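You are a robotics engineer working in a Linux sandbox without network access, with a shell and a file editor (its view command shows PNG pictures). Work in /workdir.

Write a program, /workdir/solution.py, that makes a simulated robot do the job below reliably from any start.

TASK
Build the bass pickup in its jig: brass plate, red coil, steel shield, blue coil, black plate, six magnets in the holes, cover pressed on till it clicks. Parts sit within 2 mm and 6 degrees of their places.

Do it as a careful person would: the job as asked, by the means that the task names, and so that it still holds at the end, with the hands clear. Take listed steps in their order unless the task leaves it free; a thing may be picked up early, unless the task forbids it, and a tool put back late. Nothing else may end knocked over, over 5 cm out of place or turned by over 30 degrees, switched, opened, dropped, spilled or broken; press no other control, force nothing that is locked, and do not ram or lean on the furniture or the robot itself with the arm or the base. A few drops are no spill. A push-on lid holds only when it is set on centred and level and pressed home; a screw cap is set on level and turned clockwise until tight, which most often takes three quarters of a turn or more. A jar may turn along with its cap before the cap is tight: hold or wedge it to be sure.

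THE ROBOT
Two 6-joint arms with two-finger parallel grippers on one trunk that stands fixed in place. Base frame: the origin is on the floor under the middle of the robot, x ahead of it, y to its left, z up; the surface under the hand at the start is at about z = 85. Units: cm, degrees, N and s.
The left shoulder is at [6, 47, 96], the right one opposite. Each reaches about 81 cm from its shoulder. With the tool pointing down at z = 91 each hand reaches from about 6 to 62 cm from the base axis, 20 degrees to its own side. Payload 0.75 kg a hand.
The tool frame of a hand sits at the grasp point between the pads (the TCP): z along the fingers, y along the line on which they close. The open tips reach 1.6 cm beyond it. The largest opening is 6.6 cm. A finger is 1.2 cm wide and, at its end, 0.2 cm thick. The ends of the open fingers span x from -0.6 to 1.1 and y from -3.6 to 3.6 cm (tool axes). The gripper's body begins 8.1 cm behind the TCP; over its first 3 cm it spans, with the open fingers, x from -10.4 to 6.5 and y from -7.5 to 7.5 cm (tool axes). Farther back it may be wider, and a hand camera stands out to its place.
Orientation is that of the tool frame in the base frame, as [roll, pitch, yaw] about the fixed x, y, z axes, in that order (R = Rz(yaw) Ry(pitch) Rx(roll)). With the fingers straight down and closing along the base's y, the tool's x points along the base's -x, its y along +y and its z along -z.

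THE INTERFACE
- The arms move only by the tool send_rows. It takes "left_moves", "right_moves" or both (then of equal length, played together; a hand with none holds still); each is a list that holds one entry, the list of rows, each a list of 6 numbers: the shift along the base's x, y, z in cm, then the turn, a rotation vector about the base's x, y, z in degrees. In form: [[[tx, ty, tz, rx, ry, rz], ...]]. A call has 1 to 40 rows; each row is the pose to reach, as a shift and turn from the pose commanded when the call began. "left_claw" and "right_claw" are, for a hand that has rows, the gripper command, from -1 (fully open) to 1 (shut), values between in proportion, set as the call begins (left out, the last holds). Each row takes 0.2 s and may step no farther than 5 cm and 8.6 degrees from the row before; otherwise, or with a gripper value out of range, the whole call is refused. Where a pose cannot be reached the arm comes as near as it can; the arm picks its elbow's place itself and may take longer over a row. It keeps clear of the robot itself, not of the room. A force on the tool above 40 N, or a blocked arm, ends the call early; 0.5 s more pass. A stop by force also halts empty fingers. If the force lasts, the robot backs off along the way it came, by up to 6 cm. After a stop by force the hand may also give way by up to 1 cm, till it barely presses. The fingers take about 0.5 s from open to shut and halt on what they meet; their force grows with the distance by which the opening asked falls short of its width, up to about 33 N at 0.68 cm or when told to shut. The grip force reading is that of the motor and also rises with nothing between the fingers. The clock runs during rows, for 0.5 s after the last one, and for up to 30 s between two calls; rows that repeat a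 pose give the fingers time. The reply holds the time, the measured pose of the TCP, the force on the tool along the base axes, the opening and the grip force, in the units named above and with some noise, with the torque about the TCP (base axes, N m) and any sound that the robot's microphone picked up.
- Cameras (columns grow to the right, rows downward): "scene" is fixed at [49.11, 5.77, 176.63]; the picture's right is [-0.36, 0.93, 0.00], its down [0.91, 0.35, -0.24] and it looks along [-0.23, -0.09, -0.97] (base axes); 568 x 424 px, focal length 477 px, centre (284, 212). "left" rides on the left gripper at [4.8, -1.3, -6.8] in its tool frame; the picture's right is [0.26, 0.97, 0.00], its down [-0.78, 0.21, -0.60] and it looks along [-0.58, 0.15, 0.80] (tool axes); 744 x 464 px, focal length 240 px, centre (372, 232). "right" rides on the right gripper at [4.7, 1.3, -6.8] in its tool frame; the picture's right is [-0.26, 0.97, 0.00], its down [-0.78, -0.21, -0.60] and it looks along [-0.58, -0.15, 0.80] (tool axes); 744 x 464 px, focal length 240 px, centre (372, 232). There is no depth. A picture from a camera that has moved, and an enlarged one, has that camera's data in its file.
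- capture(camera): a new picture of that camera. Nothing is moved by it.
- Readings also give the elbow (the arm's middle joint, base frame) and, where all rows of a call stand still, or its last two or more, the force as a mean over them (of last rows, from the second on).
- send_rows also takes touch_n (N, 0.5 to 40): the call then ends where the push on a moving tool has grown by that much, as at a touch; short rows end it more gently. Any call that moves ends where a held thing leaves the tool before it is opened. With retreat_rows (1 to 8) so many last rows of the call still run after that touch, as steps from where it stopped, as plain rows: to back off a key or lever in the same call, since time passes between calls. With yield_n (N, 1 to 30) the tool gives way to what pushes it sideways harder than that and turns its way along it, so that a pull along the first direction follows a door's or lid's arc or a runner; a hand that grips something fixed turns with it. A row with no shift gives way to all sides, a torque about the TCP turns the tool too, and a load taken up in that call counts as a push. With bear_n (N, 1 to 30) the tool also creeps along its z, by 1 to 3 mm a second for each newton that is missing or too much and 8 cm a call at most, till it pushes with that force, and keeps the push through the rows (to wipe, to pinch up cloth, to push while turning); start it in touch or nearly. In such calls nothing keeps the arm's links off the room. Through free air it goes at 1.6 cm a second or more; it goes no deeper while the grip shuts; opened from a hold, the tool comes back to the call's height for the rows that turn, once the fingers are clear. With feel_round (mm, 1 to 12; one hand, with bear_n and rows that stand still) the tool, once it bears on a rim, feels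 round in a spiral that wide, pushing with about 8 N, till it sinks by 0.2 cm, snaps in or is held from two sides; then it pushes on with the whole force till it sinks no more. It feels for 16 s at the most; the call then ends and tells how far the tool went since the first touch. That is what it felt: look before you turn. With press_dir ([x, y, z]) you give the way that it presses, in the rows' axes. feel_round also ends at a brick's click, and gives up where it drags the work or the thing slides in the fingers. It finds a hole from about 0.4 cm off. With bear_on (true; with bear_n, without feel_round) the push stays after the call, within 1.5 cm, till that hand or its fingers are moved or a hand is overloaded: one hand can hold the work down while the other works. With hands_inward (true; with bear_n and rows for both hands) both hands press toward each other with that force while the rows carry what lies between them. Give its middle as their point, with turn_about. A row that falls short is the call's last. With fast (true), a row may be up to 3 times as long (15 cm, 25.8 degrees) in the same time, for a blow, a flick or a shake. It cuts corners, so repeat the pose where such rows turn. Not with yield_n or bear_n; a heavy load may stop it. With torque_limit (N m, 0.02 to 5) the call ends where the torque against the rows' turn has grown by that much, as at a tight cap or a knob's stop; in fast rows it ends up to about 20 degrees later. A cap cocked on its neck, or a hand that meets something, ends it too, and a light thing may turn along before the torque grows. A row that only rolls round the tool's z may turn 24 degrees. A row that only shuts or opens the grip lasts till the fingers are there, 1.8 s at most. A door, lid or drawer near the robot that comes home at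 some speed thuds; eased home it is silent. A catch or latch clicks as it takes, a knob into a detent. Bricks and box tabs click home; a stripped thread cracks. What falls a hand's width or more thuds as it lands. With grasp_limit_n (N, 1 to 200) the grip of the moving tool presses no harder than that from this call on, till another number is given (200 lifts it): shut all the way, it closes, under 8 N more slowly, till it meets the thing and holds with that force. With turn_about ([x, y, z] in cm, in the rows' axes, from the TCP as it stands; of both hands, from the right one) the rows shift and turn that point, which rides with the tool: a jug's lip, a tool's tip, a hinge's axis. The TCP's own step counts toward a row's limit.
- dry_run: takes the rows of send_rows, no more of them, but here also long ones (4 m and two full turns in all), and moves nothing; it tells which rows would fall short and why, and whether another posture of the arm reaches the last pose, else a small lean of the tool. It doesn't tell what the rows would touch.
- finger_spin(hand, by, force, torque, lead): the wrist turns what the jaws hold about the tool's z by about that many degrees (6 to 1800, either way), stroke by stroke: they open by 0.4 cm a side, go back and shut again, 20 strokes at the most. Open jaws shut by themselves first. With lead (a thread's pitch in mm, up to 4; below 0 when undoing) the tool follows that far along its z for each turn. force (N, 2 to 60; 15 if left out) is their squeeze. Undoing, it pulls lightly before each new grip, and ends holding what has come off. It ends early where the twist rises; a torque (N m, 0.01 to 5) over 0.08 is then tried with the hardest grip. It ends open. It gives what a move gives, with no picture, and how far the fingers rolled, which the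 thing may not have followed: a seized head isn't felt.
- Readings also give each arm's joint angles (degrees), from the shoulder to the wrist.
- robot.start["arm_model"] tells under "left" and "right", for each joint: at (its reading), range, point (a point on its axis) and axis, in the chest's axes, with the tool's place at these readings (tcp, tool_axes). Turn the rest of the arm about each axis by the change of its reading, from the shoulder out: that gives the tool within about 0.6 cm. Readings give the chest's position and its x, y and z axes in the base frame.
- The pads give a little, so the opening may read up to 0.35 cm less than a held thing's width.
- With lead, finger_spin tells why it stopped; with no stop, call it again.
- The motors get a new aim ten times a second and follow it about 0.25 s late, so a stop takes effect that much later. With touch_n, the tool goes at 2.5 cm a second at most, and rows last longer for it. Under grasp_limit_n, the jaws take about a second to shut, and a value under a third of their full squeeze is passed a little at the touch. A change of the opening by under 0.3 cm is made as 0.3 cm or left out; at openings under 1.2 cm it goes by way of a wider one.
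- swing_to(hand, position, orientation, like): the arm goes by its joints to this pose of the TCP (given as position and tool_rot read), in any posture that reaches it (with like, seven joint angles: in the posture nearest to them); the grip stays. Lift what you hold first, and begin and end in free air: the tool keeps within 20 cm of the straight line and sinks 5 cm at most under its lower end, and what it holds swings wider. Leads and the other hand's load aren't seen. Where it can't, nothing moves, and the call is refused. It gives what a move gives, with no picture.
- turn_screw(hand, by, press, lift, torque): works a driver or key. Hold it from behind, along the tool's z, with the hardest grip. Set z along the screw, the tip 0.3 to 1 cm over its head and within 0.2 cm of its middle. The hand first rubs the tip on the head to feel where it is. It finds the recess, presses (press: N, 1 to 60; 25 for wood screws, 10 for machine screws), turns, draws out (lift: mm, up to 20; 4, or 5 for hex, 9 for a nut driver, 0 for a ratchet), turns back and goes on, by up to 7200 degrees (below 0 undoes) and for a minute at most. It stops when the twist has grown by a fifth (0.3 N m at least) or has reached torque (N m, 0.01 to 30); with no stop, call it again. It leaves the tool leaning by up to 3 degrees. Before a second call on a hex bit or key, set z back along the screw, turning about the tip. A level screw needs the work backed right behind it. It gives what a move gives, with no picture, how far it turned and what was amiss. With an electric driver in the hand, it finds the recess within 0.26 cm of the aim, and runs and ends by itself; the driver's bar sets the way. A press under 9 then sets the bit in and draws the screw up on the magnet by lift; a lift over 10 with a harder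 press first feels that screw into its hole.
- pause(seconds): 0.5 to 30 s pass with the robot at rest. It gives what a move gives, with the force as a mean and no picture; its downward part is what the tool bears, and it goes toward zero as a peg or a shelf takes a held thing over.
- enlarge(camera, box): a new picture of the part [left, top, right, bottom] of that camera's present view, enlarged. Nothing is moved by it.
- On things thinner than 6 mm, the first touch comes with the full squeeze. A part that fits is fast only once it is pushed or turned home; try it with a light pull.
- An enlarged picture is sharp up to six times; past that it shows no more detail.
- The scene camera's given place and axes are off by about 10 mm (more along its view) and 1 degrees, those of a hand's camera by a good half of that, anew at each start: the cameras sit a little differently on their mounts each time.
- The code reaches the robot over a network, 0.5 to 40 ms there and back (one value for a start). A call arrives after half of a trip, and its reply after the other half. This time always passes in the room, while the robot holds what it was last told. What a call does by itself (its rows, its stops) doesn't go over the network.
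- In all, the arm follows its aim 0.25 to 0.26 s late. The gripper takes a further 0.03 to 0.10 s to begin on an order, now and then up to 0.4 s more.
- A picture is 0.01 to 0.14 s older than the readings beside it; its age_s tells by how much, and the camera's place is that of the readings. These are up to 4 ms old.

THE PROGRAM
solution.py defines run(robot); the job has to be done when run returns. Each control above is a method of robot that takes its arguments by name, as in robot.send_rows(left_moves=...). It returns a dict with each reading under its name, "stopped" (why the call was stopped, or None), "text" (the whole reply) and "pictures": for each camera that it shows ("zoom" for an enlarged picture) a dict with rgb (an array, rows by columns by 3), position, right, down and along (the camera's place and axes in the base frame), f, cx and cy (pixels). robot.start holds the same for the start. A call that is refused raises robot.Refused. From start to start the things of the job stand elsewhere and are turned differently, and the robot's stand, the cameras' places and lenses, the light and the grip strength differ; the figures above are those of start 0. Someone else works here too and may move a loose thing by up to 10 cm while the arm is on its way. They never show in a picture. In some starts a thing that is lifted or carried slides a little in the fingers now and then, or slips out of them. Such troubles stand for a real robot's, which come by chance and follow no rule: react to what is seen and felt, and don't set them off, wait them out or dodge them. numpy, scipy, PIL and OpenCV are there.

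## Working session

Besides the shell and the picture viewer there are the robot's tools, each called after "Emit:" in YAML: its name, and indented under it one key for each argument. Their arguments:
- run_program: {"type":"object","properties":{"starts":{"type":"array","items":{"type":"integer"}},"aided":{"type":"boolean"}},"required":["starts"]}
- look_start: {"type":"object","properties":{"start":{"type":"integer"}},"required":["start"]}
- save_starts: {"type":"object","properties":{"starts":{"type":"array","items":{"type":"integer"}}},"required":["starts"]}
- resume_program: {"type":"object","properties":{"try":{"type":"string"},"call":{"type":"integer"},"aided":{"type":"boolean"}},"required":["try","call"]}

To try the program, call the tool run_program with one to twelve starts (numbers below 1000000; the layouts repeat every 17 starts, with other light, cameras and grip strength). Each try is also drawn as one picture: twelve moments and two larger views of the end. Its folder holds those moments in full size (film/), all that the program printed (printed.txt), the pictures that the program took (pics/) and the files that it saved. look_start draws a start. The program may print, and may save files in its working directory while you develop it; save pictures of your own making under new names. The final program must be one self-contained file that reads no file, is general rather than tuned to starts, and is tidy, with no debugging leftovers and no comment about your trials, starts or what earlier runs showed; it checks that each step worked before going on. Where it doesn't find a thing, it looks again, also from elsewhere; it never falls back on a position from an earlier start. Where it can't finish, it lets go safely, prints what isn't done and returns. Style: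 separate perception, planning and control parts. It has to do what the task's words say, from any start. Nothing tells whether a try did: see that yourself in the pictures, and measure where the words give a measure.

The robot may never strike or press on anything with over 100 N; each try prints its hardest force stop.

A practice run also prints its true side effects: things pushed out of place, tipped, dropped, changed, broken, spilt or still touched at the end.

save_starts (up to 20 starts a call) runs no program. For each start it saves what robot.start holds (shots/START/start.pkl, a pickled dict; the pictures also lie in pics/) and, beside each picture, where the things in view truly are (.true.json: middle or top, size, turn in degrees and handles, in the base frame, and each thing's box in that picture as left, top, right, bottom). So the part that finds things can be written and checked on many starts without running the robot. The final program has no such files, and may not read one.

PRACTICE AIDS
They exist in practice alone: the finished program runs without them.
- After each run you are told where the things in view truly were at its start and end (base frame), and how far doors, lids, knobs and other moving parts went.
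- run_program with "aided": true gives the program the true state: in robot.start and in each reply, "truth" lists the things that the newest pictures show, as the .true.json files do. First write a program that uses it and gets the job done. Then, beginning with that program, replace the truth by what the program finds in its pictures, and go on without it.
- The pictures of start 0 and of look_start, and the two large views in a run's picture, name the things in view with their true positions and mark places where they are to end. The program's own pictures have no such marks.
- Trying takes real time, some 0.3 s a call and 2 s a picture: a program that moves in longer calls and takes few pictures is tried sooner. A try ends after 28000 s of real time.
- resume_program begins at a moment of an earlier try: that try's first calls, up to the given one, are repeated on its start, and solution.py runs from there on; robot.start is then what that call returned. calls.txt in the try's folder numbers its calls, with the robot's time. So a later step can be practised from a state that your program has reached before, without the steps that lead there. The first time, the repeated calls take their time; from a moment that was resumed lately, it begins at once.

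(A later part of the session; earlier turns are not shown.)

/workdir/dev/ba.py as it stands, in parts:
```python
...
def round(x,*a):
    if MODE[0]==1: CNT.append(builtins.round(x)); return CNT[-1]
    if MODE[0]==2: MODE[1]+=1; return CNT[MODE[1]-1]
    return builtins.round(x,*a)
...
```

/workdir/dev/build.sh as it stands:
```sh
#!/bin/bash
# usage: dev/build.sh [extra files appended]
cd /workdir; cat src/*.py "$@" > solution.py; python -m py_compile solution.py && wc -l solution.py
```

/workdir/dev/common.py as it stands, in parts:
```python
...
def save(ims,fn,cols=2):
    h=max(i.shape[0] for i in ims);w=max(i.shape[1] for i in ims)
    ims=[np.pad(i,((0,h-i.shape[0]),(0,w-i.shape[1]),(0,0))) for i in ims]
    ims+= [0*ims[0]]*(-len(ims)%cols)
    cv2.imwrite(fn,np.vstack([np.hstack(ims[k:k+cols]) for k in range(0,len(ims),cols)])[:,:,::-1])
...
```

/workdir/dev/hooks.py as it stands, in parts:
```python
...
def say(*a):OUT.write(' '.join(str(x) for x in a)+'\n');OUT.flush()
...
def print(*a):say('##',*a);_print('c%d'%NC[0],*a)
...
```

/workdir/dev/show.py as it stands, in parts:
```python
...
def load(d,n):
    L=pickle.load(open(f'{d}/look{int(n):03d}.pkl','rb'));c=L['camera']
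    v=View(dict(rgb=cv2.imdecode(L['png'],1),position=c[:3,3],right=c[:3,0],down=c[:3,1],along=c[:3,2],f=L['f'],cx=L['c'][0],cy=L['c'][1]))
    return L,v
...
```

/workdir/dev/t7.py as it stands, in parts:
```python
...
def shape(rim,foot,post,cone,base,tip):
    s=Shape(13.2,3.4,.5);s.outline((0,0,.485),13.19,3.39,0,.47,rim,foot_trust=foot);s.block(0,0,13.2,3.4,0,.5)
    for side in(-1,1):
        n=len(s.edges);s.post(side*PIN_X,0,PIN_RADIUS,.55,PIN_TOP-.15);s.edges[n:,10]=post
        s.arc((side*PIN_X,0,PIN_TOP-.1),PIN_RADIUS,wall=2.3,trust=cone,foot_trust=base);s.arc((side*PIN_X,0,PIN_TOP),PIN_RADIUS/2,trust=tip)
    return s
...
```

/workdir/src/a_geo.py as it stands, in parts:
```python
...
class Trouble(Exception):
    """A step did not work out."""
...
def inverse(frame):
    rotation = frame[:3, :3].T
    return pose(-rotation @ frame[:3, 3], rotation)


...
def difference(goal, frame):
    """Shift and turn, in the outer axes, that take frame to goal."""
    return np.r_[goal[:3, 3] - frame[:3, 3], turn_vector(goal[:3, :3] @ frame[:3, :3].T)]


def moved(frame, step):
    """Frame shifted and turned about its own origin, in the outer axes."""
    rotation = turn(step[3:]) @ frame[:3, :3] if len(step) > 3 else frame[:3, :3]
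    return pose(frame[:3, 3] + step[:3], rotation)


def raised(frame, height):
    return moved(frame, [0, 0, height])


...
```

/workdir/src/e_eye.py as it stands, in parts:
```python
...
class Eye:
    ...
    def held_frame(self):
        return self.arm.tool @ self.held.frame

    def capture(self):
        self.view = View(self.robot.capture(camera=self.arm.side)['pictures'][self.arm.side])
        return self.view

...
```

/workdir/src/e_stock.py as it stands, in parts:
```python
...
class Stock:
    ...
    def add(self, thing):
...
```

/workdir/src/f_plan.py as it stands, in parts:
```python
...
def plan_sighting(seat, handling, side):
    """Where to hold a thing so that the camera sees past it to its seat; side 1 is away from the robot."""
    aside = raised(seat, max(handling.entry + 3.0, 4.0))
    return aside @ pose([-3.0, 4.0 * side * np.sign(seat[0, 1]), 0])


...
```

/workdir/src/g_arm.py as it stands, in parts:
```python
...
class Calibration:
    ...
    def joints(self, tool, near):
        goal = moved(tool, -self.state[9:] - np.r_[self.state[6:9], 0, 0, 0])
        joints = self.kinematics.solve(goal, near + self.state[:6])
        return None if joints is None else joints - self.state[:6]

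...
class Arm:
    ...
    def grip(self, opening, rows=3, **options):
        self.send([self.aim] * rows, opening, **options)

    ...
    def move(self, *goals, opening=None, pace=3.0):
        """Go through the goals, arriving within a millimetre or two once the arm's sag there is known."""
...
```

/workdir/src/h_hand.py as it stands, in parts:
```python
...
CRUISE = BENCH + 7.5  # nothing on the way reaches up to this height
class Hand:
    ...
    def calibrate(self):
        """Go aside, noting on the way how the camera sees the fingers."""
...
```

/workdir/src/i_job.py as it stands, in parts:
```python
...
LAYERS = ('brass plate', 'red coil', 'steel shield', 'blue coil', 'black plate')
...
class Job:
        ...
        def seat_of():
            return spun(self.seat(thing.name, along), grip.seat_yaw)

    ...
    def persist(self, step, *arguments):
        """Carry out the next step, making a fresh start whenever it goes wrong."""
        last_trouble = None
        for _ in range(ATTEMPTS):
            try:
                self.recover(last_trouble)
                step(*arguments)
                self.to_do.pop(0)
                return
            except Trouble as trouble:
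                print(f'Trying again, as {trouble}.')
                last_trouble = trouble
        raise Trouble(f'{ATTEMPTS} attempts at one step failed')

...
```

```bash
cd /workdir && grep -H "Trying again" runs/01[789]*/printed.txt runs/02[013]*/printed.txt | sed 's/runs.//; s/.printed.txt//; s/Trying again, as//' | grep -v "start80\|017_start27\|018_start4[15]\|020_start5[4]" | cut -c1-90 | head -50; cat dev/x_drop.py; cat dev/tru.py
```

```text
017_start14:c225  the black plate does not go into its place.
017_start18:c396  the magnet does not go into its place.
017_start8:c158  the steel shield does not go into its place.
018_start27:c143  the brass plate does not go into its place.
018_start27:c164  the fingers do not get down beside the brass plate.
018_start27:c285  the brass plate does not go into its place.
018_start27:c460  the fingers do not get down beside the black plate.
018_start27:c469  the black plate is not where it was.
018_start37:c25  the brass plate is not where it was.
018_start38:c157  the brass plate does not go into its place.
018_start38:c386  the blue coil does not go into its place.
018_start38:c444  the black plate is not where it was.
018_start38:c545  the black plate does not go into its place.
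018_start40:c143  the brass plate does not go into its place.
018_start40:c324  the steel shield does not go into its place.
018_start40:c397  the left hand was stopped: stopped in row 6 (left hand): the held thing 
018_start43:c93  the red coil did not settle in its place.
018_start43:c124  the red coil is not where it was.
018_start43:c143  the fingers do not get down beside the red coil.
018_start43:c152  the fingers do not get down beside the red coil.
018_start43:c161  the fingers do not get down beside the red coil.
018_start43:c170  the fingers do not get down beside the red coil.
018_start43:c179  the fingers do not get down beside the red coil.
018_start43:c188  the fingers do not get down beside the red coil.
019_start49:c139  the red coil does not go into its place.
019_start50:c245  the black plate does not go into its place.
019_start50:c275  the fingers do not get down beside the black plate.
019_start52:c151  the brass plate does not go into its place.
019_start53:c148  the brass plate does not go into its place.
019_start53:c318  the brass plate does not go into its place.
019_start53:c457  the left hand was stopped: stopped in row 6 (left hand): the held thing 
020_start57:c143  the steel shield is not where it was.
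020_start57:c167  the steel shield is not to be found.
020_start57:c191  the steel shield is not to be found.
020_start57:c215  the steel shield is not to be found.
020_start57:c239  the steel shield is not to be found.
020_start57:c263  the steel shield is not to be found.
020_start57:c287  the steel shield is not to be found.
020_start57:c311  the steel shield is not to be found.
020_start60:c217  the magnet is not where it was.
020_start60:c362  no magnet is left in the rack.
020_start60:c373  no magnet is left in the rack.
020_start60:c384  no magnet is left in the rack.
020_start60:c395  no magnet is left in the rack.
020_start60:c406  no magnet is left in the rack.
020_start60:c417  no magnet is left in the rack.
020_start60:c428  no magnet is left in the rack.
020_start60:c439  no magnet is left in the rack.
021_start61:c31  the fingers do not get down beside the brass plate.
021_start66:c63  the fingers do not get down beside the red coil.

# ---- experiment: let magnets fall, photograph the bench ----
def _drop(self):
    for hand in self.hands.values():hand.calibrate()
    self.survey()
    for k in range(6):
        m=self.locate('magnet');seat=self.seat('magnet',HOLES[k]);grip=plan_transfer(m,seat,self.shoulders);hand=self.use(grip.side)
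        try:
            hand.take(m,grip)
            if k%3:
                a,b=hand.arm.tool,spun(raised(seat,5.6),grip.seat_yaw)@grip.hold
                a=pose([*a[:2,3],b[2,3]],a[:3,:3]);hand.arm.move(a,moved(a,difference(b,a)*[.25,.6,.45,.8][k%3-1+2*(k//3)]))
            at=hand.eye.held_frame[:3,3];hand.eye.held=None;hand.arm.grip(1.6,rows=10);hand.withdraw()
            say('dropped at',at)
        except Trouble as t:print(t);self.recover(t)
        if k in(0,2,5):
            self.use(None);self.robot.capture(camera='scene');say('truth',[(t['centre'],t['foot_top_z']) for t in TRUTH[0] if t['name']=='pole magnet'])
            for side,v in self.vantages[:6]:
                h=self.use(side);h.travel(v);h.look()
Job.build=_drop
# tru.py rundir name: truth of a thing at each look when it changes
import sys,pickle,glob
last=None
for f in sorted(glob.glob(sys.argv[1]+'/look*.pkl')):
    L=pickle.load(open(f,'rb'))
    r=[(t['centre'],t['yaw']) for t in (L['truth'] or []) if sys.argv[2] in t['name']]
    if r and r!=last:print(L['n'],r);last=r
```

```bash
cd /workdir/runs/023_start77 && ls pics | grep png | sed -n 10,24p | tr '\n' ' '; python -c "
from PIL import Image
import glob
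fs=[f for f in sorted(glob.glob('pics/*.png')) if 'scene' not in f][12:18];print(fs)
W=Image.new('RGB',(1500,624))
for i,f in enumerate(fs):
    W.paste(Image.open(f).resize((500,312),Image.LANCZOS),((i%3)*500,(i//3)*312))
W.save('/workdir/dev/a.png')
"; sed -n 22,50p calls.txt | tr '\n' ';'; cd /workdir; for r in 018_start40 019_start53; do grep -B6 -A12 "the held thing" runs/$r/trace.txt | cut -c1-170 | head -24; echo; done
```

```text
015_scene.png 018_left.png 020_left.png 024_right.png 027_right.png 031_left.png 035_left.png 048_left.png 052_left.png 061_left.png 063_left.png 067_left.png 081_left.png 084_left.png 091_right.png ['pics/031_left.png', 'pics/035_left.png', 'pics/048_left.png', 'pics/052_left.png', 'pics/061_left.png', 'pics/063_left.png']
22 36.1 s capture;23 41.2 s send_rows;24 45.4 s send_rows;25 45.4 s capture;26 46.9 s send_rows;27 48.2 s send_rows;28 48.2 s capture;29 50.0 s send_rows;30 51.0 s send_rows;31 51.9 s send_rows;32 52.8 s send_rows;33 53.8 s send_rows;34 55.5 s send_rows;35 57.0 s send_rows;36 58.6 s send_rows;37 59.7 s send_rows;38 61.0 s send_rows;39 61.1 s capture;40 62.8 s send_rows;41 64.1 s send_rows;42 64.2 s capture;43 67.0 s send_rows;44 67.9 s send_rows;45 68.8 s send_rows;46 70.4 s send_rows;47 72.1 s send_rows;48 76.5 s send_rows;49 76.5 s capture;50 79.2 s send_rows;  L81 c391 l ok=1 d=[-0.01  0.02  0.02 -0.27  0.07 -0.01] blu:2007/89 moved [ 0.01 -0.    0.    0.    0.    0.02]
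  settle 0.15 n=1 [-0.01  0.02 -0.07 -0.13 -0.03 -0.12] 
  sink n=1 [-0.04  0.02 -0.02 -0.12 -0.02 -0.12] 
  sink n=1 [ 0.02 -0.04  0.22 -0.11 -0.09 -0.03] 
  shut: opening 2.59 force 29.2
== insert   c396 t=500
  !! c397  stopped in row 6 (left hand): the held thing left the tool; the commanded pose is now the measured one stopped in row 6 (left hand): the held thing left the to
## Trying again, as the left hand was stopped: stopped in row 6 (left hand): the held thing left the tool; the commanded pose is now the measured one.
== survey c399 t=504
  L82 c403 l ok=1 d=[-0.    0.03  0.03 -0.22  0.28  0.03] jig:648/89 bra:242/46 red:295/57 ste:355/27
  L83 c405 l ok=1 d=[-0.02 -0.04  0.02  0.11  0.14  0.05] jig:686/87 bra:369/41 ste:512/20
  L84 c408 r ok=1 d=[-0.   -0.05  0.17  0.53  0.15 -0.04] jig:699/94 bra:247/38 ste:355/20
  L85 c410 r ok=1 d=[-0.03  0.06  0.02  0.17 -0.08  0.12] jig:746/94 bla:330/56 mag:113/57 bra:374/56 ste:512/22
  unproven [] views 4
  stock jig[34.2  0.2 85. ] mag[ 34.  -17.3  85. ] cov[47.3 14.8 86.3] bla[46.4 -4.9 85. ] blu[43.   8.2 86.3] [np.float64(0.52)]
== take blue coil left tilt 2 c411 t=533
  L86 c413 l ok=1 d=[-0.07  0.02 -0.03 -0.02  0.04 -0.06] jig:254/98 blu:1625/81 moved [-0.07 -0.04  0.    0.    0.    0.26]
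  settle 0.25 n=1 [-0.02 -0.02 -0.07 -0.05 -0.15 -0.2 ] 
  L87 c416 l ok=1 d=[-0.03 -0.01 -0.02  0.16 -0.31 -0.09] jig:160/99 bla:310/55 blu:2045/86 moved [-0.02 -0.01  0.    0.    0.   -0.  ]
  settle 0.15 n=1 [-0.01 -0.02 -0.07 -0.2   0.17 -0.13] 

  settle 0.25 n=1 [ 0.16 -0.04  0.12 -0.36 -0.01  0.27] 
  L89 c452 l ok=1 d=[ 0.   -0.02 -0.   -0.03  0.05 -0.03] blu:2017/86 moved [ 0.    0.01 -0.   -0.    0.    0.08]
  settle 0.15 n=1 [-0.05 -0.11  0.07 -0.4  -0.16  0.31] 
  sink n=1 [-0.02  0.01 -0.02 -0.34 -0.17  0.41] 
  sink n=1 [ 0.08 -0.03 -0.03 -0.31 -0.15  0.44] 
  shut: opening 2.58 force 32.7
  !! c457  stopped in row 6 (left hand): the held thing left the tool; the commanded pose is now the measured one stopped in row 6 (left hand): the held thing left the to
## Trying again, as the left hand was stopped: stopped in row 6 (left hand): the held thing left the tool; the commanded pose is now the measured one.
== survey c459 t=627
  L90 c463 l ok=1 d=[ 0.02  0.02  0.02 -0.3  -0.09  0.17] jig:540/87 bra:293/57
  L91 c465 l ok=1 d=[-0.04 -0.   -0.02 -0.07 -0.   -0.12] jig:641/89
  L92 c468 r ok=1 d=[-0.01  0.09  0.03  0.05  0.    0.13] jig:737/95
  L93 c470 r ok=1 d=[-0.02 -0.01 -0.01  0.03 -0.04  0.04] jig:525/95 mag:113/57 mag:106/41 mag:171/56
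  unproven [] views 4
  stock jig[27.5  2.  85. ] mag[ 25.9 -15.2  85. ] cov[39.6 16.9 86.3] bla[39.5 -2.7 86.3] blu[39.5 10.4 86.3] [np.float64(0.37)]
== take blue coil left tilt 0 c471 t=653
  L94 c473 l ok=1 d=[-0.07  0.04 -0.05  0.05  0.1   0.02] blu:1567/86 moved [ 0.   -0.01 -0.   -0.    0.   -0.06]
  settle 0.25 n=1 [ 0.09  0.06 -0.05  0.1   0.14 -0.36] 
  L95 c476 l ok=1 d=[-0.02  0.01 -0.01  0.01  0.   -0.02] blu:2000/86 moved [ 0.    0.   -0.   -0.    0.    0.02]
  settle 0.15 n=1 [-0.01  0.06  0.16  0.01  0.11 -0.37] 
```

View /workdir/dev/a.png

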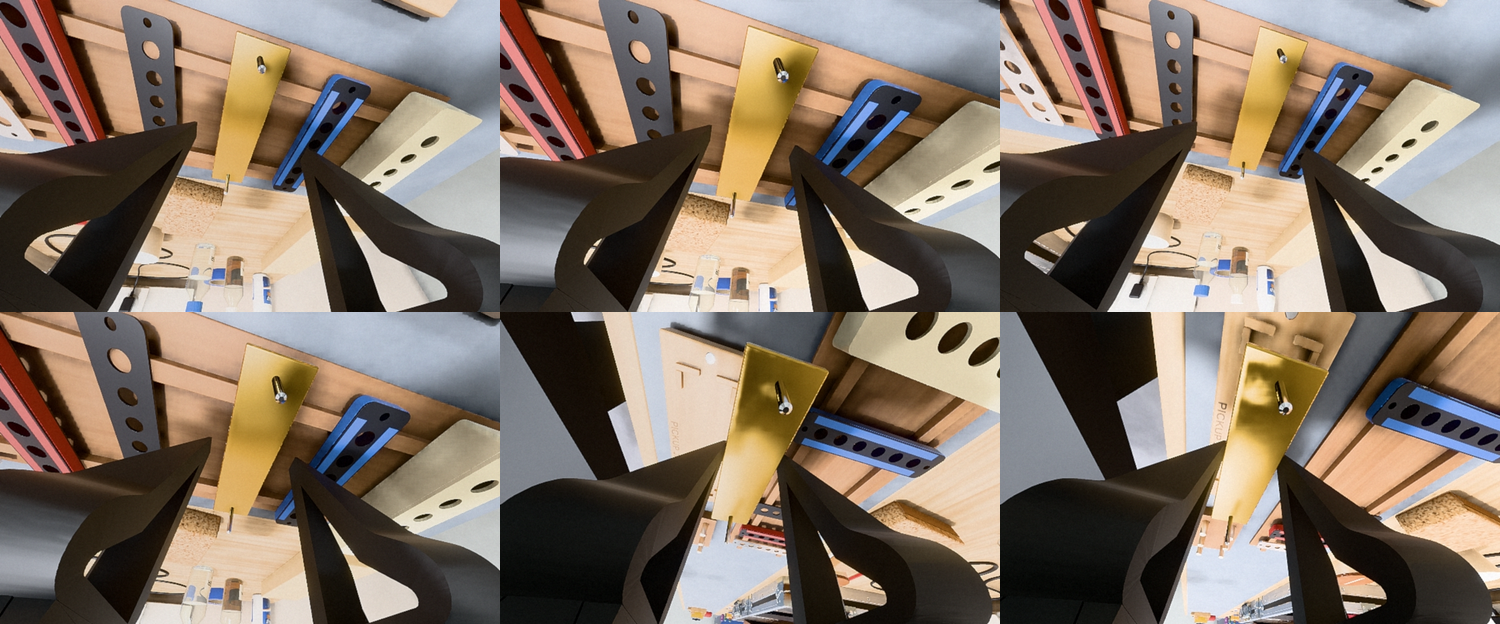

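```bash
cd /workdir && cat > dev/x_slip.py <<'E'

# ---- experiment: let long parts fall early in the carry; no magnets ----
import random
_ins=Hand.insert;DONE=set();RNG=[None]
def _insert(self,seat_of,handling):
    h=self.eye.held
    if RNG[0] is None:RNG[0]=random.Random(int(1e4*abs(self.arm.joints.sum())))
    if h.name not in DONE:
        DONE.add(h.name)
        if RNG[0].random()<.6:
            a,b=self.arm.tool,plan_sighting(seat_of(),handling,1)@inverse(h.frame)
            a=raised(a,max(0,CRUISE-self.eye.held_frame[2,3]));b=raised(b,a[2,3]-b[2,3]);sh=RNG[0].random()*.6
            self.arm.move(a,moved(a,difference(b,a)*sh));at=self.eye.held_frame[:3,3]
            self.arm.grip(h.shape.size[1]+.6,rows=4);self.arm.grip(0,rows=4)
            self.eye.capture();SUM.append('D')
            say('DROP',h.name,'share %.2f'%sh,at,[(t['centre'],t['foot_top_z'],t['yaw']) for t in TRUTH[0] or [] if h.name.split()[0] in t['name']])
            raise Trouble('dropped '+h.name)
    return _ins(self,seat_of,handling)
Hand.insert=_insert
def _build(self):
    for hand in self.hands.values():hand.calibrate()
    for name in LAYERS:self.persist(self.install,name,0.0)
    self.persist(self.install,'cover',0.0)
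Job.build=_build
ATTEMPTS=5
E
dev/build.sh dev/hooks.py dev/x_slip.py
```

```text
1888 solution.py
```

Emit:
run_program:
  starts: [80,81,82,83,84,85,86,87]
  aided: true

```text
start 80: the program ran to its end; ended at 823 s after 486 calls; force stops 0; side effects: none; picture: runs/024_start80/film.png
truly, at the start (base frame, cm): brass plate middle [42.1, 8.4, 87.7], turned -1.0 degrees; red coil middle [41.9, -4.4, 86.8], turned -1.0 degrees; steel shield middle [41.8, -10.6, 86.4], turned -1.0 degrees; blue coil middle [42.1, 14.8, 86.8], turned -1.0 degrees; black plate middle [42.0, 1.8, 86.4], turned -1.0 degrees; pole magnet middle [25.3, -7.0, 86.9], turned -88.0 degrees; pole magnet middle [25.4, -11.0, 86.9], turned -88.0 degrees; pole magnet middle [25.6, -15.0, 86.9], turned -88.0 degrees; pole magnet middle [29.1, -6.9, 86.9], turned -88.0 degrees; pole magnet middle [29.2, -10.9, 86.9], turned -88.0 degrees; pole magnet middle [29.3, -14.9, 86.9], turned -88.0 degrees; pickup cover middle [42.2, 21.4, 87.6], turned -1.0 degrees; magnet rack middle [27.3, -10.9, 85.7], turned -88.0 degrees; pickup parts rack middle [42.0, 5.2, 85.6], turned -91.0 degrees; sanding block middle [58.0, 4.0, 86.5], turned -10.0 degrees; felt buffing block middle [58.0, -8.0, 86.5], turned -78.0 degrees
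truly, at the end (base frame, cm): brass plate middle [29.6, 9.0, 87.8], turned -90.0 degrees; red coil middle [29.6, 9.0, 87.4], turned 90.0 degrees; steel shield middle [29.6, 9.0, 88.0], turned 90.0 degrees; blue coil middle [29.6, 9.0, 88.6], turned -90.0 degrees; black plate middle [29.6, 9.0, 89.2], turned -90.0 degrees; pole magnet middle [25.3, -7.0, 86.9], turned -88.0 degrees; pole magnet middle [25.4, -11.0, 86.9], turned -88.0 degrees; pole magnet middle [25.6, -15.0, 86.9], turned -88.0 degrees; pole magnet middle [29.1, -6.9, 86.9], turned -88.0 degrees; pole magnet middle [29.2, -10.9, 86.9], turned -88.0 degrees; pole magnet middle [29.3, -14.9, 86.9], turned -88.0 degrees; pickup cover middle [41.6, 27.0, 87.4], turned -39.0 degrees; magnet rack middle [27.3, -10.9, 85.7], turned -88.0 degrees; pickup parts rack middle [42.0, 5.8, 85.6], turned -91.0 degrees
c40 Trying again, as dropped brass plate.
c101 Trying again, as dropped red coil.
c177 Trying again, as dropped steel shield.
c242 Trying again, as the left hand was stopped: stopped in row 6 (left hand): the held thing left the tool; the commanded pose is now the measured one.
c271 Trying again, as dropped blue coil.
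c329 Trying again, as dropped black plate.
c387 Trying again, as dropped cover.
c413 Trying again, as the cover is not where it was.
c437 Trying again, as the cover is not to be found.
c461 Trying again, as the cover is not to be found.
c485 Trying again, as the cover is not where it was.
c485 Giving up, as 5 attempts at one step failed. Not done: magnet, magnet, magnet, magnet, magnet, magnet, cover, pressing the cover home.
 bra:D bra:o red:D red:xo ste:D ste:o blu:D blu:o bla:D bla:o cov:D

start 81: the program ran to its end; ended at 472 s after 318 calls; force stops 0; side effects: none; picture: runs/024_start81/film.png
truly, at the start (base frame, cm): brass plate middle [48.3, 1.6, 87.7], turned 0.0 degrees; red coil middle [48.2, -11.2, 86.8], turned 0.0 degrees; steel shield middle [48.2, -17.4, 86.4], turned 0.0 degrees; blue coil middle [48.3, 8.0, 86.8], turned 0.0 degrees; black plate middle [48.3, -5.0, 86.4], turned 0.0 degrees; pole magnet middle [33.1, -18.0, 86.9], turned -104.0 degrees; pole magnet middle [32.1, -21.9, 86.9], turned -104.0 degrees; pole magnet middle [31.1, -25.8, 86.9], turned -104.0 degrees; pole magnet middle [36.8, -19.0, 86.9], turned -104.0 degrees; pole magnet middle [35.8, -22.8, 86.9], turned -104.0 degrees; pole magnet middle [34.8, -26.7, 86.9], turned -104.0 degrees; pickup cover middle [48.3, 14.6, 87.6], turned 0.0 degrees; magnet rack middle [33.9, -22.4, 85.7], turned -104.0 degrees; pickup parts rack middle [48.3, -1.6, 85.6], turned -90.0 degrees; wax tin lid middle [65.0, -28.0, 87.9], turned -90.0 degrees; wax tin middle [65.0, -28.0, 86.4], turned -90.0 degrees
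truly, at the end (base frame, cm): brass plate middle [34.6, -1.0, 87.8], turned -90.0 degrees; red coil middle [34.6, -1.0, 87.4], turned 90.0 degrees; steel shield middle [34.6, -1.0, 88.0], turned 90.0 degrees; blue coil middle [34.6, -1.0, 88.6], turned -90.0 degrees; black plate middle [34.6, -1.0, 89.2], turned 90.0 degrees; pole magnet middle [33.1, -18.0, 86.9], turned -104.0 degrees; pole magnet middle [32.1, -21.9, 86.9], turned -104.0 degrees; pole magnet middle [31.1, -25.8, 86.9], turned -104.0 degrees; pole magnet middle [36.8, -19.0, 86.9], turned -104.0 degrees; pole magnet middle [35.8, -22.8, 86.9], turned -104.0 degrees; pole magnet middle [34.8, -26.7, 86.9], turned -104.0 degrees; pickup cover middle [34.6, -1.0, 88.4], turned -90.0 degrees; magnet rack middle [33.9, -22.4, 85.7], turned -104.0 degrees
c38 Trying again, as dropped brass plate.
c167 Trying again, as dropped blue coil.
c226 Trying again, as dropped black plate.
c317 The pickup is built.
 bra:D bra:wo red:o ste:o blu:D blu:o bla:D bla:o cov:o

start 82: the program ran to its end; ended at 475 s after 323 calls; force stops 0; side effects: none; picture: runs/024_start82/film.png
truly, at the start (base frame, cm): brass plate middle [53.2, 5.2, 87.7], turned 0.0 degrees; red coil middle [53.2, -7.6, 86.8], turned 0.0 degrees; steel shield middle [53.2, -13.8, 86.4], turned 0.0 degrees; blue coil middle [53.2, 11.6, 86.8], turned 0.0 degrees; black plate middle [53.2, -1.4, 86.4], turned 0.0 degrees; pole magnet middle [37.4, -11.5, 86.9], turned -101.0 degrees; pole magnet middle [36.6, -15.5, 86.9], turned -101.0 degrees; pole magnet middle [35.8, -19.4, 86.9], turned -101.0 degrees; pole magnet middle [41.1, -12.3, 86.9], turned -101.0 degrees; pole magnet middle [40.4, -16.2, 86.9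], turned -101.0 degrees; pole magnet middle [39.6, -20.1, 86.9], turned -101.0 degrees; pickup cover middle [53.2, 18.2, 87.6], turned 0.0 degrees; magnet rack middle [38.5, -15.8, 85.7], turned -101.0 degrees; pickup parts rack middle [53.2, 2.0, 85.6], turned -90.0 degrees
truly, at the end (base frame, cm): brass plate middle [39.6, 4.0, 87.8], turned -90.0 degrees; red coil middle [39.6, 4.0, 87.4], turned 90.0 degrees; steel shield middle [39.6, 4.0, 88.0], turned 90.0 degrees; blue coil middle [39.6, 4.0, 88.6], turned -90.0 degrees; black plate middle [39.6, 4.0, 89.2], turned 90.0 degrees; pole magnet middle [37.4, -11.5, 86.9], turned -101.0 degrees; pole magnet middle [36.6, -15.5, 86.9], turned -101.0 degrees; pole magnet middle [35.8, -19.4, 86.9], turned -101.0 degrees; pole magnet middle [41.1, -12.3, 86.9], turned -101.0 degrees; pole magnet middle [40.4, -16.2, 86.9], turned -101.0 degrees; pole magnet middle [39.6, -20.1, 86.9], turned -101.0 degrees; pickup cover middle [39.6, 4.0, 88.4], turned -90.0 degrees; magnet rack middle [38.5, -15.8, 85.7], turned -101.0 degrees
c37 Trying again, as dropped brass plate.
c149 Trying again, as dropped steel shield.
c207 Trying again, as dropped blue coil.
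c322 The pickup is built.
 bra:D bra:wo red:xo ste:D ste:o blu:D blu:o bla:o cov:o

start 83: the program ran to its end; ended at 252 s after 175 calls; force stops 0; side effects: none; picture: runs/024_start83/film.png
truly, at the start (base frame, cm): brass plate middle [42.3, 12.4, 87.7], turned 1.0 degrees; red coil middle [42.6, -0.4, 86.8], turned 1.0 degrees; steel shield middle [42.8, -6.6, 86.4], turned 1.0 degrees; blue coil middle [42.1, 18.8, 86.8], turned 1.0 degrees; black plate middle [42.5, 5.8, 86.4], turned 1.0 degrees; pole magnet middle [26.1, -5.7, 86.9], turned -94.0 degrees; pole magnet middle [25.9, -9.7, 86.9], turned -94.0 degrees; pole magnet middle [25.6, -13.7, 86.9], turned -94.0 degrees; pole magnet middle [29.9, -6.0, 86.9], turned -94.0 degrees; pole magnet middle [29.7, -10.0, 86.9], turned -94.0 degrees; pole magnet middle [29.4, -14.0, 86.9], turned -94.0 degrees; pickup cover middle [42.0, 25.4, 87.6], turned 1.0 degrees; magnet rack middle [27.8, -9.9, 85.7], turned -94.0 degrees; pickup parts rack middle [42.4, 9.2, 85.6], turned -89.0 degrees; sanding block middle [58.0, 4.0, 86.5], turned -10.0 degrees; felt buffing block middle [58.0, -8.0, 86.5], turned -78.0 degrees
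truly, at the end (base frame, cm): brass plate middle [29.6, 9.0, 87.8], turned -90.0 degrees; red coil middle [39.5, 2.4, 86.9], turned 32.0 degrees; steel shield middle [42.8, -6.6, 86.4], turned 2.0 degrees; blue coil middle [42.1, 18.7, 86.8], turned 2.0 degrees; black plate middle [42.5, 5.7, 86.4], turned 1.0 degrees; pole magnet middle [26.1, -5.7, 86.9], turned -94.0 degrees; pole magnet middle [25.9, -9.7, 86.9], turned -94.0 degrees; pole magnet middle [25.6, -13.7, 86.9], turned -94.0 degrees; pole magnet middle [29.9, -6.0, 86.9], turned -94.0 degrees; pole magnet middle [29.7, -10.0, 86.9], turned -94.0 degrees; pole magnet middle [29.4, -14.0, 86.9], turned -94.0 degrees; pickup cover middle [42.0, 25.3, 87.6], turned 2.0 degrees; magnet rack middle [27.8, -9.9, 85.7], turned -94.0 degrees; pickup parts rack middle [42.4, 9.1, 85.6], turned -88.0 degrees
c72 Trying again, as dropped red coil.
c97 Trying again, as the left hand cannot get there.
c119 Trying again, as the left hand cannot get there.
c142 Trying again, as the left hand cannot get there.
c164 Trying again, as the left hand cannot get there.
c164 Giving up, as 5 attempts at one step failed. Not done: red coil, steel shield, blue coil, black plate, magnet, magnet, magnet, magnet, magnet, magnet, cover, pressing the cover home.
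 bra:o red:D red: red: red: red:

start 84: the program ran to its end; ended at 444 s after 305 calls; force stops 0; side effects: none; picture: runs/024_start84/film.png
truly, at the start (base frame, cm): brass plate middle [47.9, 2.8, 87.7], turned 2.0 degrees; red coil middle [48.3, -10.0, 86.8], turned 2.0 degrees; steel shield middle [48.5, -16.2, 86.4], turned 2.0 degrees; blue coil middle [47.7, 9.2, 86.8], turned 2.0 degrees; black plate middle [48.1, -3.8, 86.4], turned 2.0 degrees; pole magnet middle [32.5, -11.4, 86.9], turned -89.0 degrees; pole magnet middle [32.6, -15.4, 86.9], turned -89.0 degrees; pole magnet middle [32.7, -19.4, 86.9], turned -89.0 degrees; pole magnet middle [36.3, -11.3, 86.9], turned -89.0 degrees; pole magnet middle [36.4, -15.3, 86.9], turned -89.0 degrees; pole magnet middle [36.5, -19.3, 86.9], turned -89.0 degrees; pickup cover middle [47.5, 15.8, 87.6], turned 2.0 degrees; magnet rack middle [34.5, -15.3, 85.7], turned -89.0 degrees; pickup parts rack middle [48.0, -0.4, 85.6], turned -88.0 degrees; felt buffing block middle [63.0, -13.0, 86.5], turned -78.0 degrees; wax tin lid middle [65.0, -23.0, 87.9], turned -90.0 degrees
truly, at the end (base frame, cm): brass plate middle [34.6, 4.0, 87.8], turned -90.0 degrees; red coil middle [34.6, 4.0, 87.4], turned 90.0 degrees; steel shield middle [34.6, 4.0, 88.0], turned 90.0 degrees; blue coil middle [34.6, 4.0, 88.6], turned -90.0 degrees; black plate middle [34.6, 4.0, 89.2], turned 90.0 degrees; pole magnet middle [32.5, -11.4, 86.9], turned -89.0 degrees; pole magnet middle [32.6, -15.4, 86.9], turned -89.0 degrees; pole magnet middle [32.7, -19.4, 86.9], turned -89.0 degrees; pole magnet middle [36.3, -11.3, 86.9], turned -89.0 degrees; pole magnet middle [36.4, -15.3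, 86.9], turned -89.0 degrees; pole magnet middle [36.5, -19.3, 86.9], turned -89.0 degrees; pickup cover middle [34.6, 4.0, 88.4], turned -90.0 degrees; magnet rack middle [34.5, -15.3, 85.7], turned -89.0 degrees
c66 Trying again, as dropped red coil.
c128 Trying again, as dropped steel shield.
c227 Trying again, as dropped black plate.
c304 The pickup is built.
 bra:o red:D red:o ste:D ste:o blu:o bla:D bla:o cov:o

start 85: the program ran to its end; ended at 419 s after 296 calls; force stops 0; side effects: none; picture: runs/024_start85/film.png
truly, at the start (base frame, cm): brass plate middle [48.1, 5.5, 87.7], turned 1.0 degrees; red coil middle [48.2, -7.3, 86.8], turned 1.0 degrees; steel shield middle [48.3, -13.5, 86.4], turned 1.0 degrees; blue coil middle [48.1, 11.9, 86.8], turned 1.0 degrees; black plate middle [48.2, -1.1, 86.4], turned 1.0 degrees; pole magnet middle [33.2, -12.6, 86.9], turned -90.0 degrees; pole magnet middle [33.2, -16.6, 86.9], turned -90.0 degrees; pole magnet middle [33.2, -20.6, 86.9], turned -90.0 degrees; pole magnet middle [37.0, -12.6, 86.9], turned -90.0 degrees; pole magnet middle [37.0, -16.6, 86.9], turned -90.0 degrees; pole magnet middle [37.0, -20.6, 86.9], turned -90.0 degrees; pickup cover middle [48.0, 18.5, 87.6], turned 1.0 degrees; magnet rack middle [35.1, -16.6, 85.7], turned -90.0 degrees; pickup parts rack middle [48.1, 2.3, 85.6], turned -89.0 degrees; felt buffing block middle [63.0, -13.0, 86.5], turned -78.0 degrees; wax tin lid middle [65.0, -23.0, 87.9], turned -90.0 degrees
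truly, at the end (base frame, cm): brass plate middle [34.6, 4.0, 87.8], turned -90.0 degrees; red coil middle [34.6, 4.0, 87.4], turned 90.0 degrees; steel shield middle [34.6, 4.0, 88.0], turned 90.0 degrees; blue coil middle [34.6, 4.0, 88.6], turned -90.0 degrees; black plate middle [34.6, 4.0, 89.2], turned 90.0 degrees; pole magnet middle [33.2, -12.6, 86.9], turned -90.0 degrees; pole magnet middle [33.2, -16.6, 86.9], turned -90.0 degrees; pole magnet middle [33.2, -20.6, 86.9], turned -90.0 degrees; pole magnet middle [37.0, -12.6, 86.9], turned -90.0 degrees; pole magnet middle [37.0, -16.6, 86.9], turned -90.0 degrees; pole magnet middle [37.0, -20.6, 86.9], turned -90.0 degrees; pickup cover middle [34.6, 4.0, 88.4], turned -90.0 degrees; magnet rack middle [35.1, -16.6, 85.7], turned -90.0 degrees
c125 Trying again, as dropped steel shield.
c188 Trying again, as dropped blue coil.
c295 The pickup is built.
 bra:o red:xo ste:D ste:o blu:D blu:o bla:o cov:o

start 86: the program ran to its end; ended at 444 s after 293 calls; force stops 0; side effects: none; picture: runs/024_start86/film.png
truly, at the start (base frame, cm): brass plate middle [47.8, 1.3, 87.7], turned -2.0 degrees; red coil middle [47.4, -11.5, 86.8], turned -2.0 degrees; steel shield middle [47.1, -17.7, 86.4], turned -2.0 degrees; blue coil middle [48.1, 7.7, 86.8], turned -2.0 degrees; black plate middle [47.6, -5.3, 86.4], turned -2.0 degrees; pole magnet middle [31.3, -19.0, 86.9], turned -80.0 degrees; pole magnet middle [31.9, -23.0, 86.9], turned -80.0 degrees; pole magnet middle [32.6, -26.9, 86.9], turned -80.0 degrees; pole magnet middle [35.0, -18.4, 86.9], turned -80.0 degrees; pole magnet middle [35.7, -22.3, 86.9], turned -80.0 degrees; pole magnet middle [36.3, -26.3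, 86.9], turned -80.0 degrees; pickup cover middle [48.3, 14.3, 87.6], turned -2.0 degrees; magnet rack middle [33.8, -22.7, 85.7], turned -80.0 degrees; pickup parts rack middle [47.7, -1.9, 85.6], turned -92.0 degrees; felt buffing block middle [63.0, -23.0, 86.5], turned -78.0 degrees; wax tin lid middle [65.0, -33.0, 87.9], turned -90.0 degrees
truly, at the end (base frame, cm): brass plate middle [34.6, -6.0, 87.8], turned -90.0 degrees; blue coil middle [34.6, -6.0, 88.6], turned -90.0 degrees; black plate middle [34.6, -6.0, 89.2], turned 90.0 degrees; pole magnet middle [31.3, -19.0, 86.9], turned -80.0 degrees; pole magnet middle [31.9, -23.0, 86.9], turned -80.0 degrees; pole magnet middle [32.6, -26.9, 86.9], turned -80.0 degrees; pole magnet middle [35.0, -18.4, 86.9], turned -80.0 degrees; pole magnet middle [35.7, -22.3, 86.9], turned -80.0 degrees; pole magnet middle [36.3, -26.3, 86.9], turned -80.0 degrees; pickup cover middle [34.6, -5.9, 88.4], turned -90.0 degrees; magnet rack middle [33.8, -22.7, 85.7], turned -80.0 degrees; wax tin lid middle [65.0, -33.0, 87.9], turned -90.0 degrees; wax tin middle [65.0, -33.0, 86.4], turned -90.0 degrees
c36 Trying again, as dropped brass plate.
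c91 Trying again, as dropped red coil.
c220 Trying again, as dropped black plate.
c292 The pickup is built.
 bra:D bra:o red:D red:o ste:o blu:o bla:D bla:o cov:o

start 87: the program ran to its end; ended at 460 s after 305 calls; force stops 0; side effects: none; picture: runs/024_start87/film.png
truly, at the start (base frame, cm): brass plate middle [41.7, 6.0, 87.7], turned 0.0 degrees; red coil middle [41.7, -6.8, 86.8], turned 0.0 degrees; steel shield middle [41.8, -13.0, 86.4], turned 0.0 degrees; blue coil middle [41.6, 12.4, 86.8], turned 0.0 degrees; black plate middle [41.7, -0.6, 86.4], turned 0.0 degrees; pole magnet middle [26.6, -9.2, 86.9], turned -93.0 degrees; pole magnet middle [26.4, -13.2, 86.9], turned -93.0 degrees; pole magnet middle [26.2, -17.2, 86.9], turned -93.0 degrees; pole magnet middle [30.4, -9.4, 86.9], turned -93.0 degrees; pole magnet middle [30.2, -13.4, 86.9], turned -93.0 degrees; pole magnet middle [30.0, -17.4, 86.9], turned -93.0 degrees; pickup cover middle [41.6, 19.0, 87.6], turned 0.0 degrees; magnet rack middle [28.3, -13.3, 85.7], turned -93.0 degrees; pickup parts rack middle [41.7, 2.8, 85.6], turned -90.0 degrees; sanding block middle [58.0, -1.0, 86.5], turned -10.0 degrees; felt buffing block middle [58.0, -13.0, 86.5], turned -78.0 degrees
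truly, at the end (base frame, cm): brass plate middle [29.6, 4.0, 87.8], turned -90.0 degrees; red coil middle [29.5, 3.9, 87.4], turned 90.0 degrees; steel shield middle [29.6, 4.0, 88.0], turned 90.0 degrees; blue coil middle [29.6, 4.0, 88.6], turned -90.0 degrees; black plate middle [29.6, 4.0, 89.2], turned 90.0 degrees; pole magnet middle [26.6, -9.2, 86.9], turned -93.0 degrees; pole magnet middle [26.4, -13.2, 86.9], turned -93.0 degrees; pole magnet middle [26.2, -17.2, 86.9], turned -93.0 degrees; pole magnet middle [30.4, -9.4, 86.9], turned -93.0 degrees; pole magnet middle [30.2, -13.4, 86.9], turned -93.0 degrees; pole magnet middle [30.0, -17.4, 86.9], turned -93.0 degrees; pickup cover middle [29.6, 4.0, 88.4], turned -90.0 degrees; magnet rack middle [28.3, -13.3, 85.7], turned -93.0 degrees; wax tin lid middle [60.0, -23.0, 87.9], turned -90.0 degrees; wax tin middle [60.0, -23.0, 86.4], turned -90.0 degrees
c38 Trying again, as dropped brass plate.
c209 Trying again, as dropped black plate.
c260 Trying again, as the cover is not where it was.
c304 The pickup is built.
 bra:D bra:wo red:o ste:o blu:o bla:D bla:o cov:o
```

```bash
cd /workdir && grep -h DROP runs/024_*/trace.txt | cut -c1-140; grep -A22 DROP runs/024_start83/trace.txt | cut -c1-170; echo; grep -B3 -A12 "cover is not where" runs/024_start87/trace.txt | cut -c1-200;  grep -A14 "DROP cover" runs/024_start80/trace.txt | cut -c1-200
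```

```text
DROP brass plate share 0.13 [41.64  8.93 92.32] [([41.2, 8.7, 87.7], [86.3, 89.2], -12.0)]
DROP red coil share 0.42 [39.06  0.59 92.26] [([38.2, -0.7, 86.9], [86.2, 87.7], 30.0)]
DROP steel shield share 0.60 [37.54 -0.01 92.29] [([37.3, -0.3, 86.5], [86.1, 87.0], 54.0)]
DROP blue coil share 0.45 [38.92 13.52 93.03] [([39.4, 13.9, 86.7], [85.5, 87.8], -47.0)]
DROP black plate share 0.27 [40.33  4.56 93.04] [([40.1, 4.2, 86.4], [86.3, 86.5], -25.0)]
DROP cover share 0.30 [40.29 19.   92.95] [([41.6, 27.0, 87.4], [85.0, 89.8], -39.0)]
DROP brass plate share 0.12 [48.85  2.41 92.29] [([47.4, 1.4, 87.7], [86.3, 89.2], -10.0)]
DROP blue coil share 0.52 [45.29  5.44 92.83] [([43.8, 4.6, 86.8], [86.3, 87.3], -47.0)]
DROP black plate share 0.52 [45.2  -2.95 93.03] [([43.8, -3.9, 86.4], [86.3, 86.5], 48.0)]
DROP brass plate share 0.19 [51.59  7.71 92.03] [([51.9, 5.2, 87.7], [86.3, 89.2], -16.0)]
DROP steel shield share 0.37 [49.9  -5.52 92.67] [([50.1, -7.9, 86.3], [85.5, 87.1], 33.0)]
DROP blue coil share 0.49 [48.6  11.4  92.23] [([48.9, 8.9, 86.8], [86.3, 87.3], -44.0)]
DROP red coil share 0.37 [39.36  4.02 92.45] [([39.6, 2.5, 86.9], [86.2, 87.6], 33.0)]
DROP red coil share 0.21 [47.14 -9.1  92.4 ] [([46.8, -7.5, 86.9], [86.3, 87.5], 19.0)]
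DROP steel shield share 0.27 [ 46.73 -12.9   92.59] [([46.3, -11.2, 86.4], [86.3, 86.5], 26.0)]
DROP black plate share 0.33 [45.86 -3.32 92.72] [([45.5, -1.7, 86.3], [85.5, 87.0], 32.0)]
DROP steel shield share 0.42 [45.04 -7.35 92.8 ] [([44.3, -7.0, 86.4], [86.1, 86.8], 39.0)]
DROP blue coil share 0.32 [46.02  9.72 92.16] [([45.4, 10.2, 86.7], [85.5, 87.9], -30.0)]
DROP brass plate share 0.03 [46.41  2.69 91.55] [([47.7, 1.5, 87.7], [86.3, 89.2], -5.0)]
DROP red coil share 0.52 [42.03 -8.43 92.84] [([42.4, -9.7, 86.8], [85.0, 88.6], 60.0)]
DROP black plate share 0.29 [44.2  -4.65 92.88] [([45.3, -5.9, 86.4], [86.3, 86.5], 24.0)]
DROP brass plate share 0.02 [42.07  3.49 91.63] [([41.2, 5.9, 87.7], [86.3, 89.2], -1.0)]
DROP black plate share 0.39 [39.74 -1.77 92.92] [([38.9, 0.5, 86.3], [85.5, 87.1], 36.0)]
DROP red coil share 0.37 [39.36  4.02 92.45] [([39.6, 2.5, 86.9], [86.2, 87.6], 33.0)]
## Trying again, as dropped red coil.
== survey c74 t=111
  L14 c78 l ok=1 d=[-0.03  0.04  0.02 -0.06  0.16  0.06] jig:485/89
  L15 c80 l ok=1 d=[-0.   -0.05  0.01 -0.    0.05  0.01] jig:578/91
  L16 c83 r ok=1 d=[-0.01  0.07  0.03 -0.02  0.13 -0.06] jig:743/93
  L17 c85 r ok=1 d=[-0.02  0.01  0.   -0.07  0.06 -0.01] jig:534/97
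  unproven [] views 4
  stock jig[29.4 10.7 85. ] cov[42.1 26.9 86.3] blu[42.2 20.3 86.3] bla[42.2  7.2 86.3] ste[42.3 -5.2 86.3] mag[27.2 -8.1 85. ] red[39.4  4.  86.3] [np.float64(0.34), np.
== take red coil left tilt 0 c86 t=139
  L18 c88 l ok=1 d=[-0.05 -0.08  0.   -0.    0.12 -0.  ] jig:685/88 red:1625/70 moved [-0.06  0.04  0.   -0.   -0.    0.68]
  closer red coil 1642/90 [ 0.01  0.01  0.15  0.88 -0.97  0.2 ]
  settle 0.25 n=1 [ 0.01  0.18 -0.21  0.21  0.35 -0.13] 
  L19 c91 l ok=1 d=[ 0.   -0.   -0.01 -0.08  0.01  0.03] jig:938/86 red:1810/89 bra:1244/57 moved [-0.02  0.03 -0.01  1.28  0.94  0.07]
  settle 0.15 n=1 [ 0.06  0.09 -0.03  1.45  1.22 -0.09] 
  sink n=1 [ 0.11  0.01  0.2   1.34  1.15 -0.09] 
  sink n=2 [-0.   -0.07  0.11  1.28  1.12 -0.2 ] 
  sink n=0 [-0.   -0.07  0.11  1.28  1.12 -0.2 ] 
  shut: opening 2.60 force 33.2
== insert   c97 t=155
## Trying again, as the left hand cannot get there.
== put_back c97 t=155
  L20 c99 l ok=1 d=[-0.01  0.02 -0.02  0.09  0.08  0.  ] jig:723/89 held 1855/85 [-0.    0.04 -0.    0.51  0.31  0.1 ]

== take cover left tilt 0 c258 t=383
  L53 c260 l ok=0 d=[0. 0. 0. 0. 0. 0.] cov:867/14 moved [0. 0. 0. 0. 0. 0.]
  closer cover 867/14 [0. 0. 0. 0. 0. 0.]
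## Trying again, as the cover is not where it was.
== survey c260 t=386
  L54 c264 l ok=1 d=[ 0.09  0.02  0.05 -0.2   0.31 -0.04] jig:609/90 bla:675/93
  L55 c266 l ok=1 d=[-0.01 -0.05 -0.06  0.07  0.15 -0.  ] jig:559/91 bra:115/54 bla:915/96
  L56 c269 r ok=1 d=[-0.04 -0.02  0.03  0.09  0.11  0.02] jig:438/91 bra:111/52 bla:765/69
  L57 c271 r ok=1 d=[ 0.12  0.02 -0.03  0.15  0.56 -0.01] jig:501/95 mag:115/57 mag:110/59 mag:103/48 mag:165/52 bla:480/92
  unproven [] views 4
  stock jig[30.4  1.6 85. ] mag[ 29.2 -15.7  85. ] cov[45.4 16.1 86.3] []
== take cover left tilt 0 c272 t=415
  L58 c274 l ok=1 d=[-0.1   0.01 -0.07 -0.02  0.11 -0.13] cov:835/97 moved [ 0.01 -0.    0.    0.    0.    0.14]
  settle 0.25 n=1 [ 0.04  0.03 -0.06  0.29  0.28  0.17] 
  L59 c277 l ok=1 d=[-0.02 -0.01 -0.01  0.03  0.09 -0.04] cov:1022/96 moved [ 0.01  0.    0.   -0.   -0.    0.04]
  settle 0.15 n=1 [-0.01 -0.08  0.06  0.26  0.19  0.17] 
DROP cover share 0.30 [40.29 19.   92.95] [([41.6, 27.0, 87.4], [85.0, 89.8], -39.0)]
## Trying again, as dropped cover.
== survey c389 t=595
  L81 c393 l ok=1 d=[-0.05 -0.01  0.03 -0.05 -0.09 -0.03] jig:571/91 cov:148/42 bla:642/89
  L82 c395 l ok=1 d=[-0.   -0.01 -0.01  0.04 -0.09 -0.01] jig:568/94 cov:240/37 bla:1037/96
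  L83 c398 r ok=1 d=[-0.07  0.01  0.02  0.06 -0.13  0.06] jig:398/96 bra:111/51 bla:787/89
  L84 c400 r ok=1 d=[ 0.03 -0.    0.01  0.01  0.04 -0.06] jig:443/98 mag:130/59 bla:205/97
  L85 c402 r ok=0 d=[ 0.  0.  0. -0. -0. -0.] 
  L86 c404 r ok=1 d=[-0.01  0.02 -0.05  0.07  0.03  0.04] jig:457/93 bla:555/97
  L87 c406 r ok=0 d=[ 0.  0.  0. -0. -0. -0.] 
  L88 c409 l ok=0 d=[ 0.  0.  0. -0. -0. -0.] jig:146/88 cov:562/45
  L89 c411 l ok=1 d=[ 0.01  0.01 -0.05 -0.03  0.12 -0.09] jig:434/93 cov:256/30 bla:445/99
  unproven [] views 6
  stock jig[29.9  9.2 85. ] mag[ 27.7 -10.7  85. ] cov[40.8 26.  85. ] []
== take cover left tilt 0 c411 t=647
```

```bash
cd /workdir && python dev/tru.py runs/024_start87 cover; grep "stock\|== take" runs/024_start87/trace.txt | cut -c1-170; python dev/show.py runs/024_start87 53 54 s=1 cols=2; python - <<'E'
import pickle,numpy as np
s=pickle.load(open('shots/0/start.pkl','rb'))
for k in('left','right'):print(np.array(s['arm_model'][k]['range']).round().tolist())
E
```

```text
1 [([41.6, 19.0, 87.6], 0.0)]
48 [([44.6, 18.5, 87.6], -12.0)]
60 [([33.8, 7.0, 94.0], -90.0)]
61 [([29.7, 4.0, 93.7], -90.0)]
62 [([29.6, 4.1, 91.1], -90.0)]
63 [([29.6, 3.9, 90.1], -90.0)]
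64 [([29.6, 4.0, 88.4], -90.0)]
  stock jig[30.5  1.6 85. ] cov[42.4 16.7 86.3] blu[42.5 10.1 86.3] red[42.6 -9.2 86.3] bra[42.5  3.6 86.3] bla[42.6 -2.9 86.3] ste[ 42.7 -15.4  86.3] mag[ 29.2 -15.7  85
== take brass plate left tilt 0 c23 t=44
  stock jig[30.5  1.6 85. ] cov[42.4 16.7 86.3] blu[42.5 10.1 86.3] red[42.6 -9.1 86.3] bla[42.6 -2.9 86.3] ste[ 42.7 -15.4  86.3] mag[ 29.2 -15.7  85. ] bra[42.1  3.5 86
== take brass plate left tilt 0 c52 t=94
== take red coil right tilt 2 c95 t=155
== take steel shield right tilt 2 c131 t=202
== take blue coil left tilt 0 c159 t=242
== take black plate right tilt 12 c194 t=287
  stock jig[30.4  1.6 85. ] cov[42.4 16.7 86.3] mag[ 29.2 -15.7  85. ] bla[39.8 -1.6 86.3] [np.float64(0.55)]
== take black plate right tilt 6 c222 t=333
== take cover left tilt 0 c258 t=383
  stock jig[30.4  1.6 85. ] mag[ 29.2 -15.7  85. ] cov[45.4 16.1 86.3] []
== take cover left tilt 0 c272 t=415
[[-175.0, 175.0], [-104.0, 70.0], [0.0, 0.0], [2.0, 178.0], [-175.0, 175.0], [-105.0, 126.0], [-175.0, 175.0]]
[[-175.0, 175.0], [-104.0, 70.0], [0.0, 0.0], [2.0, 178.0], [-175.0, 175.0], [-105.0, 126.0], [-175.0, 175.0]]
```

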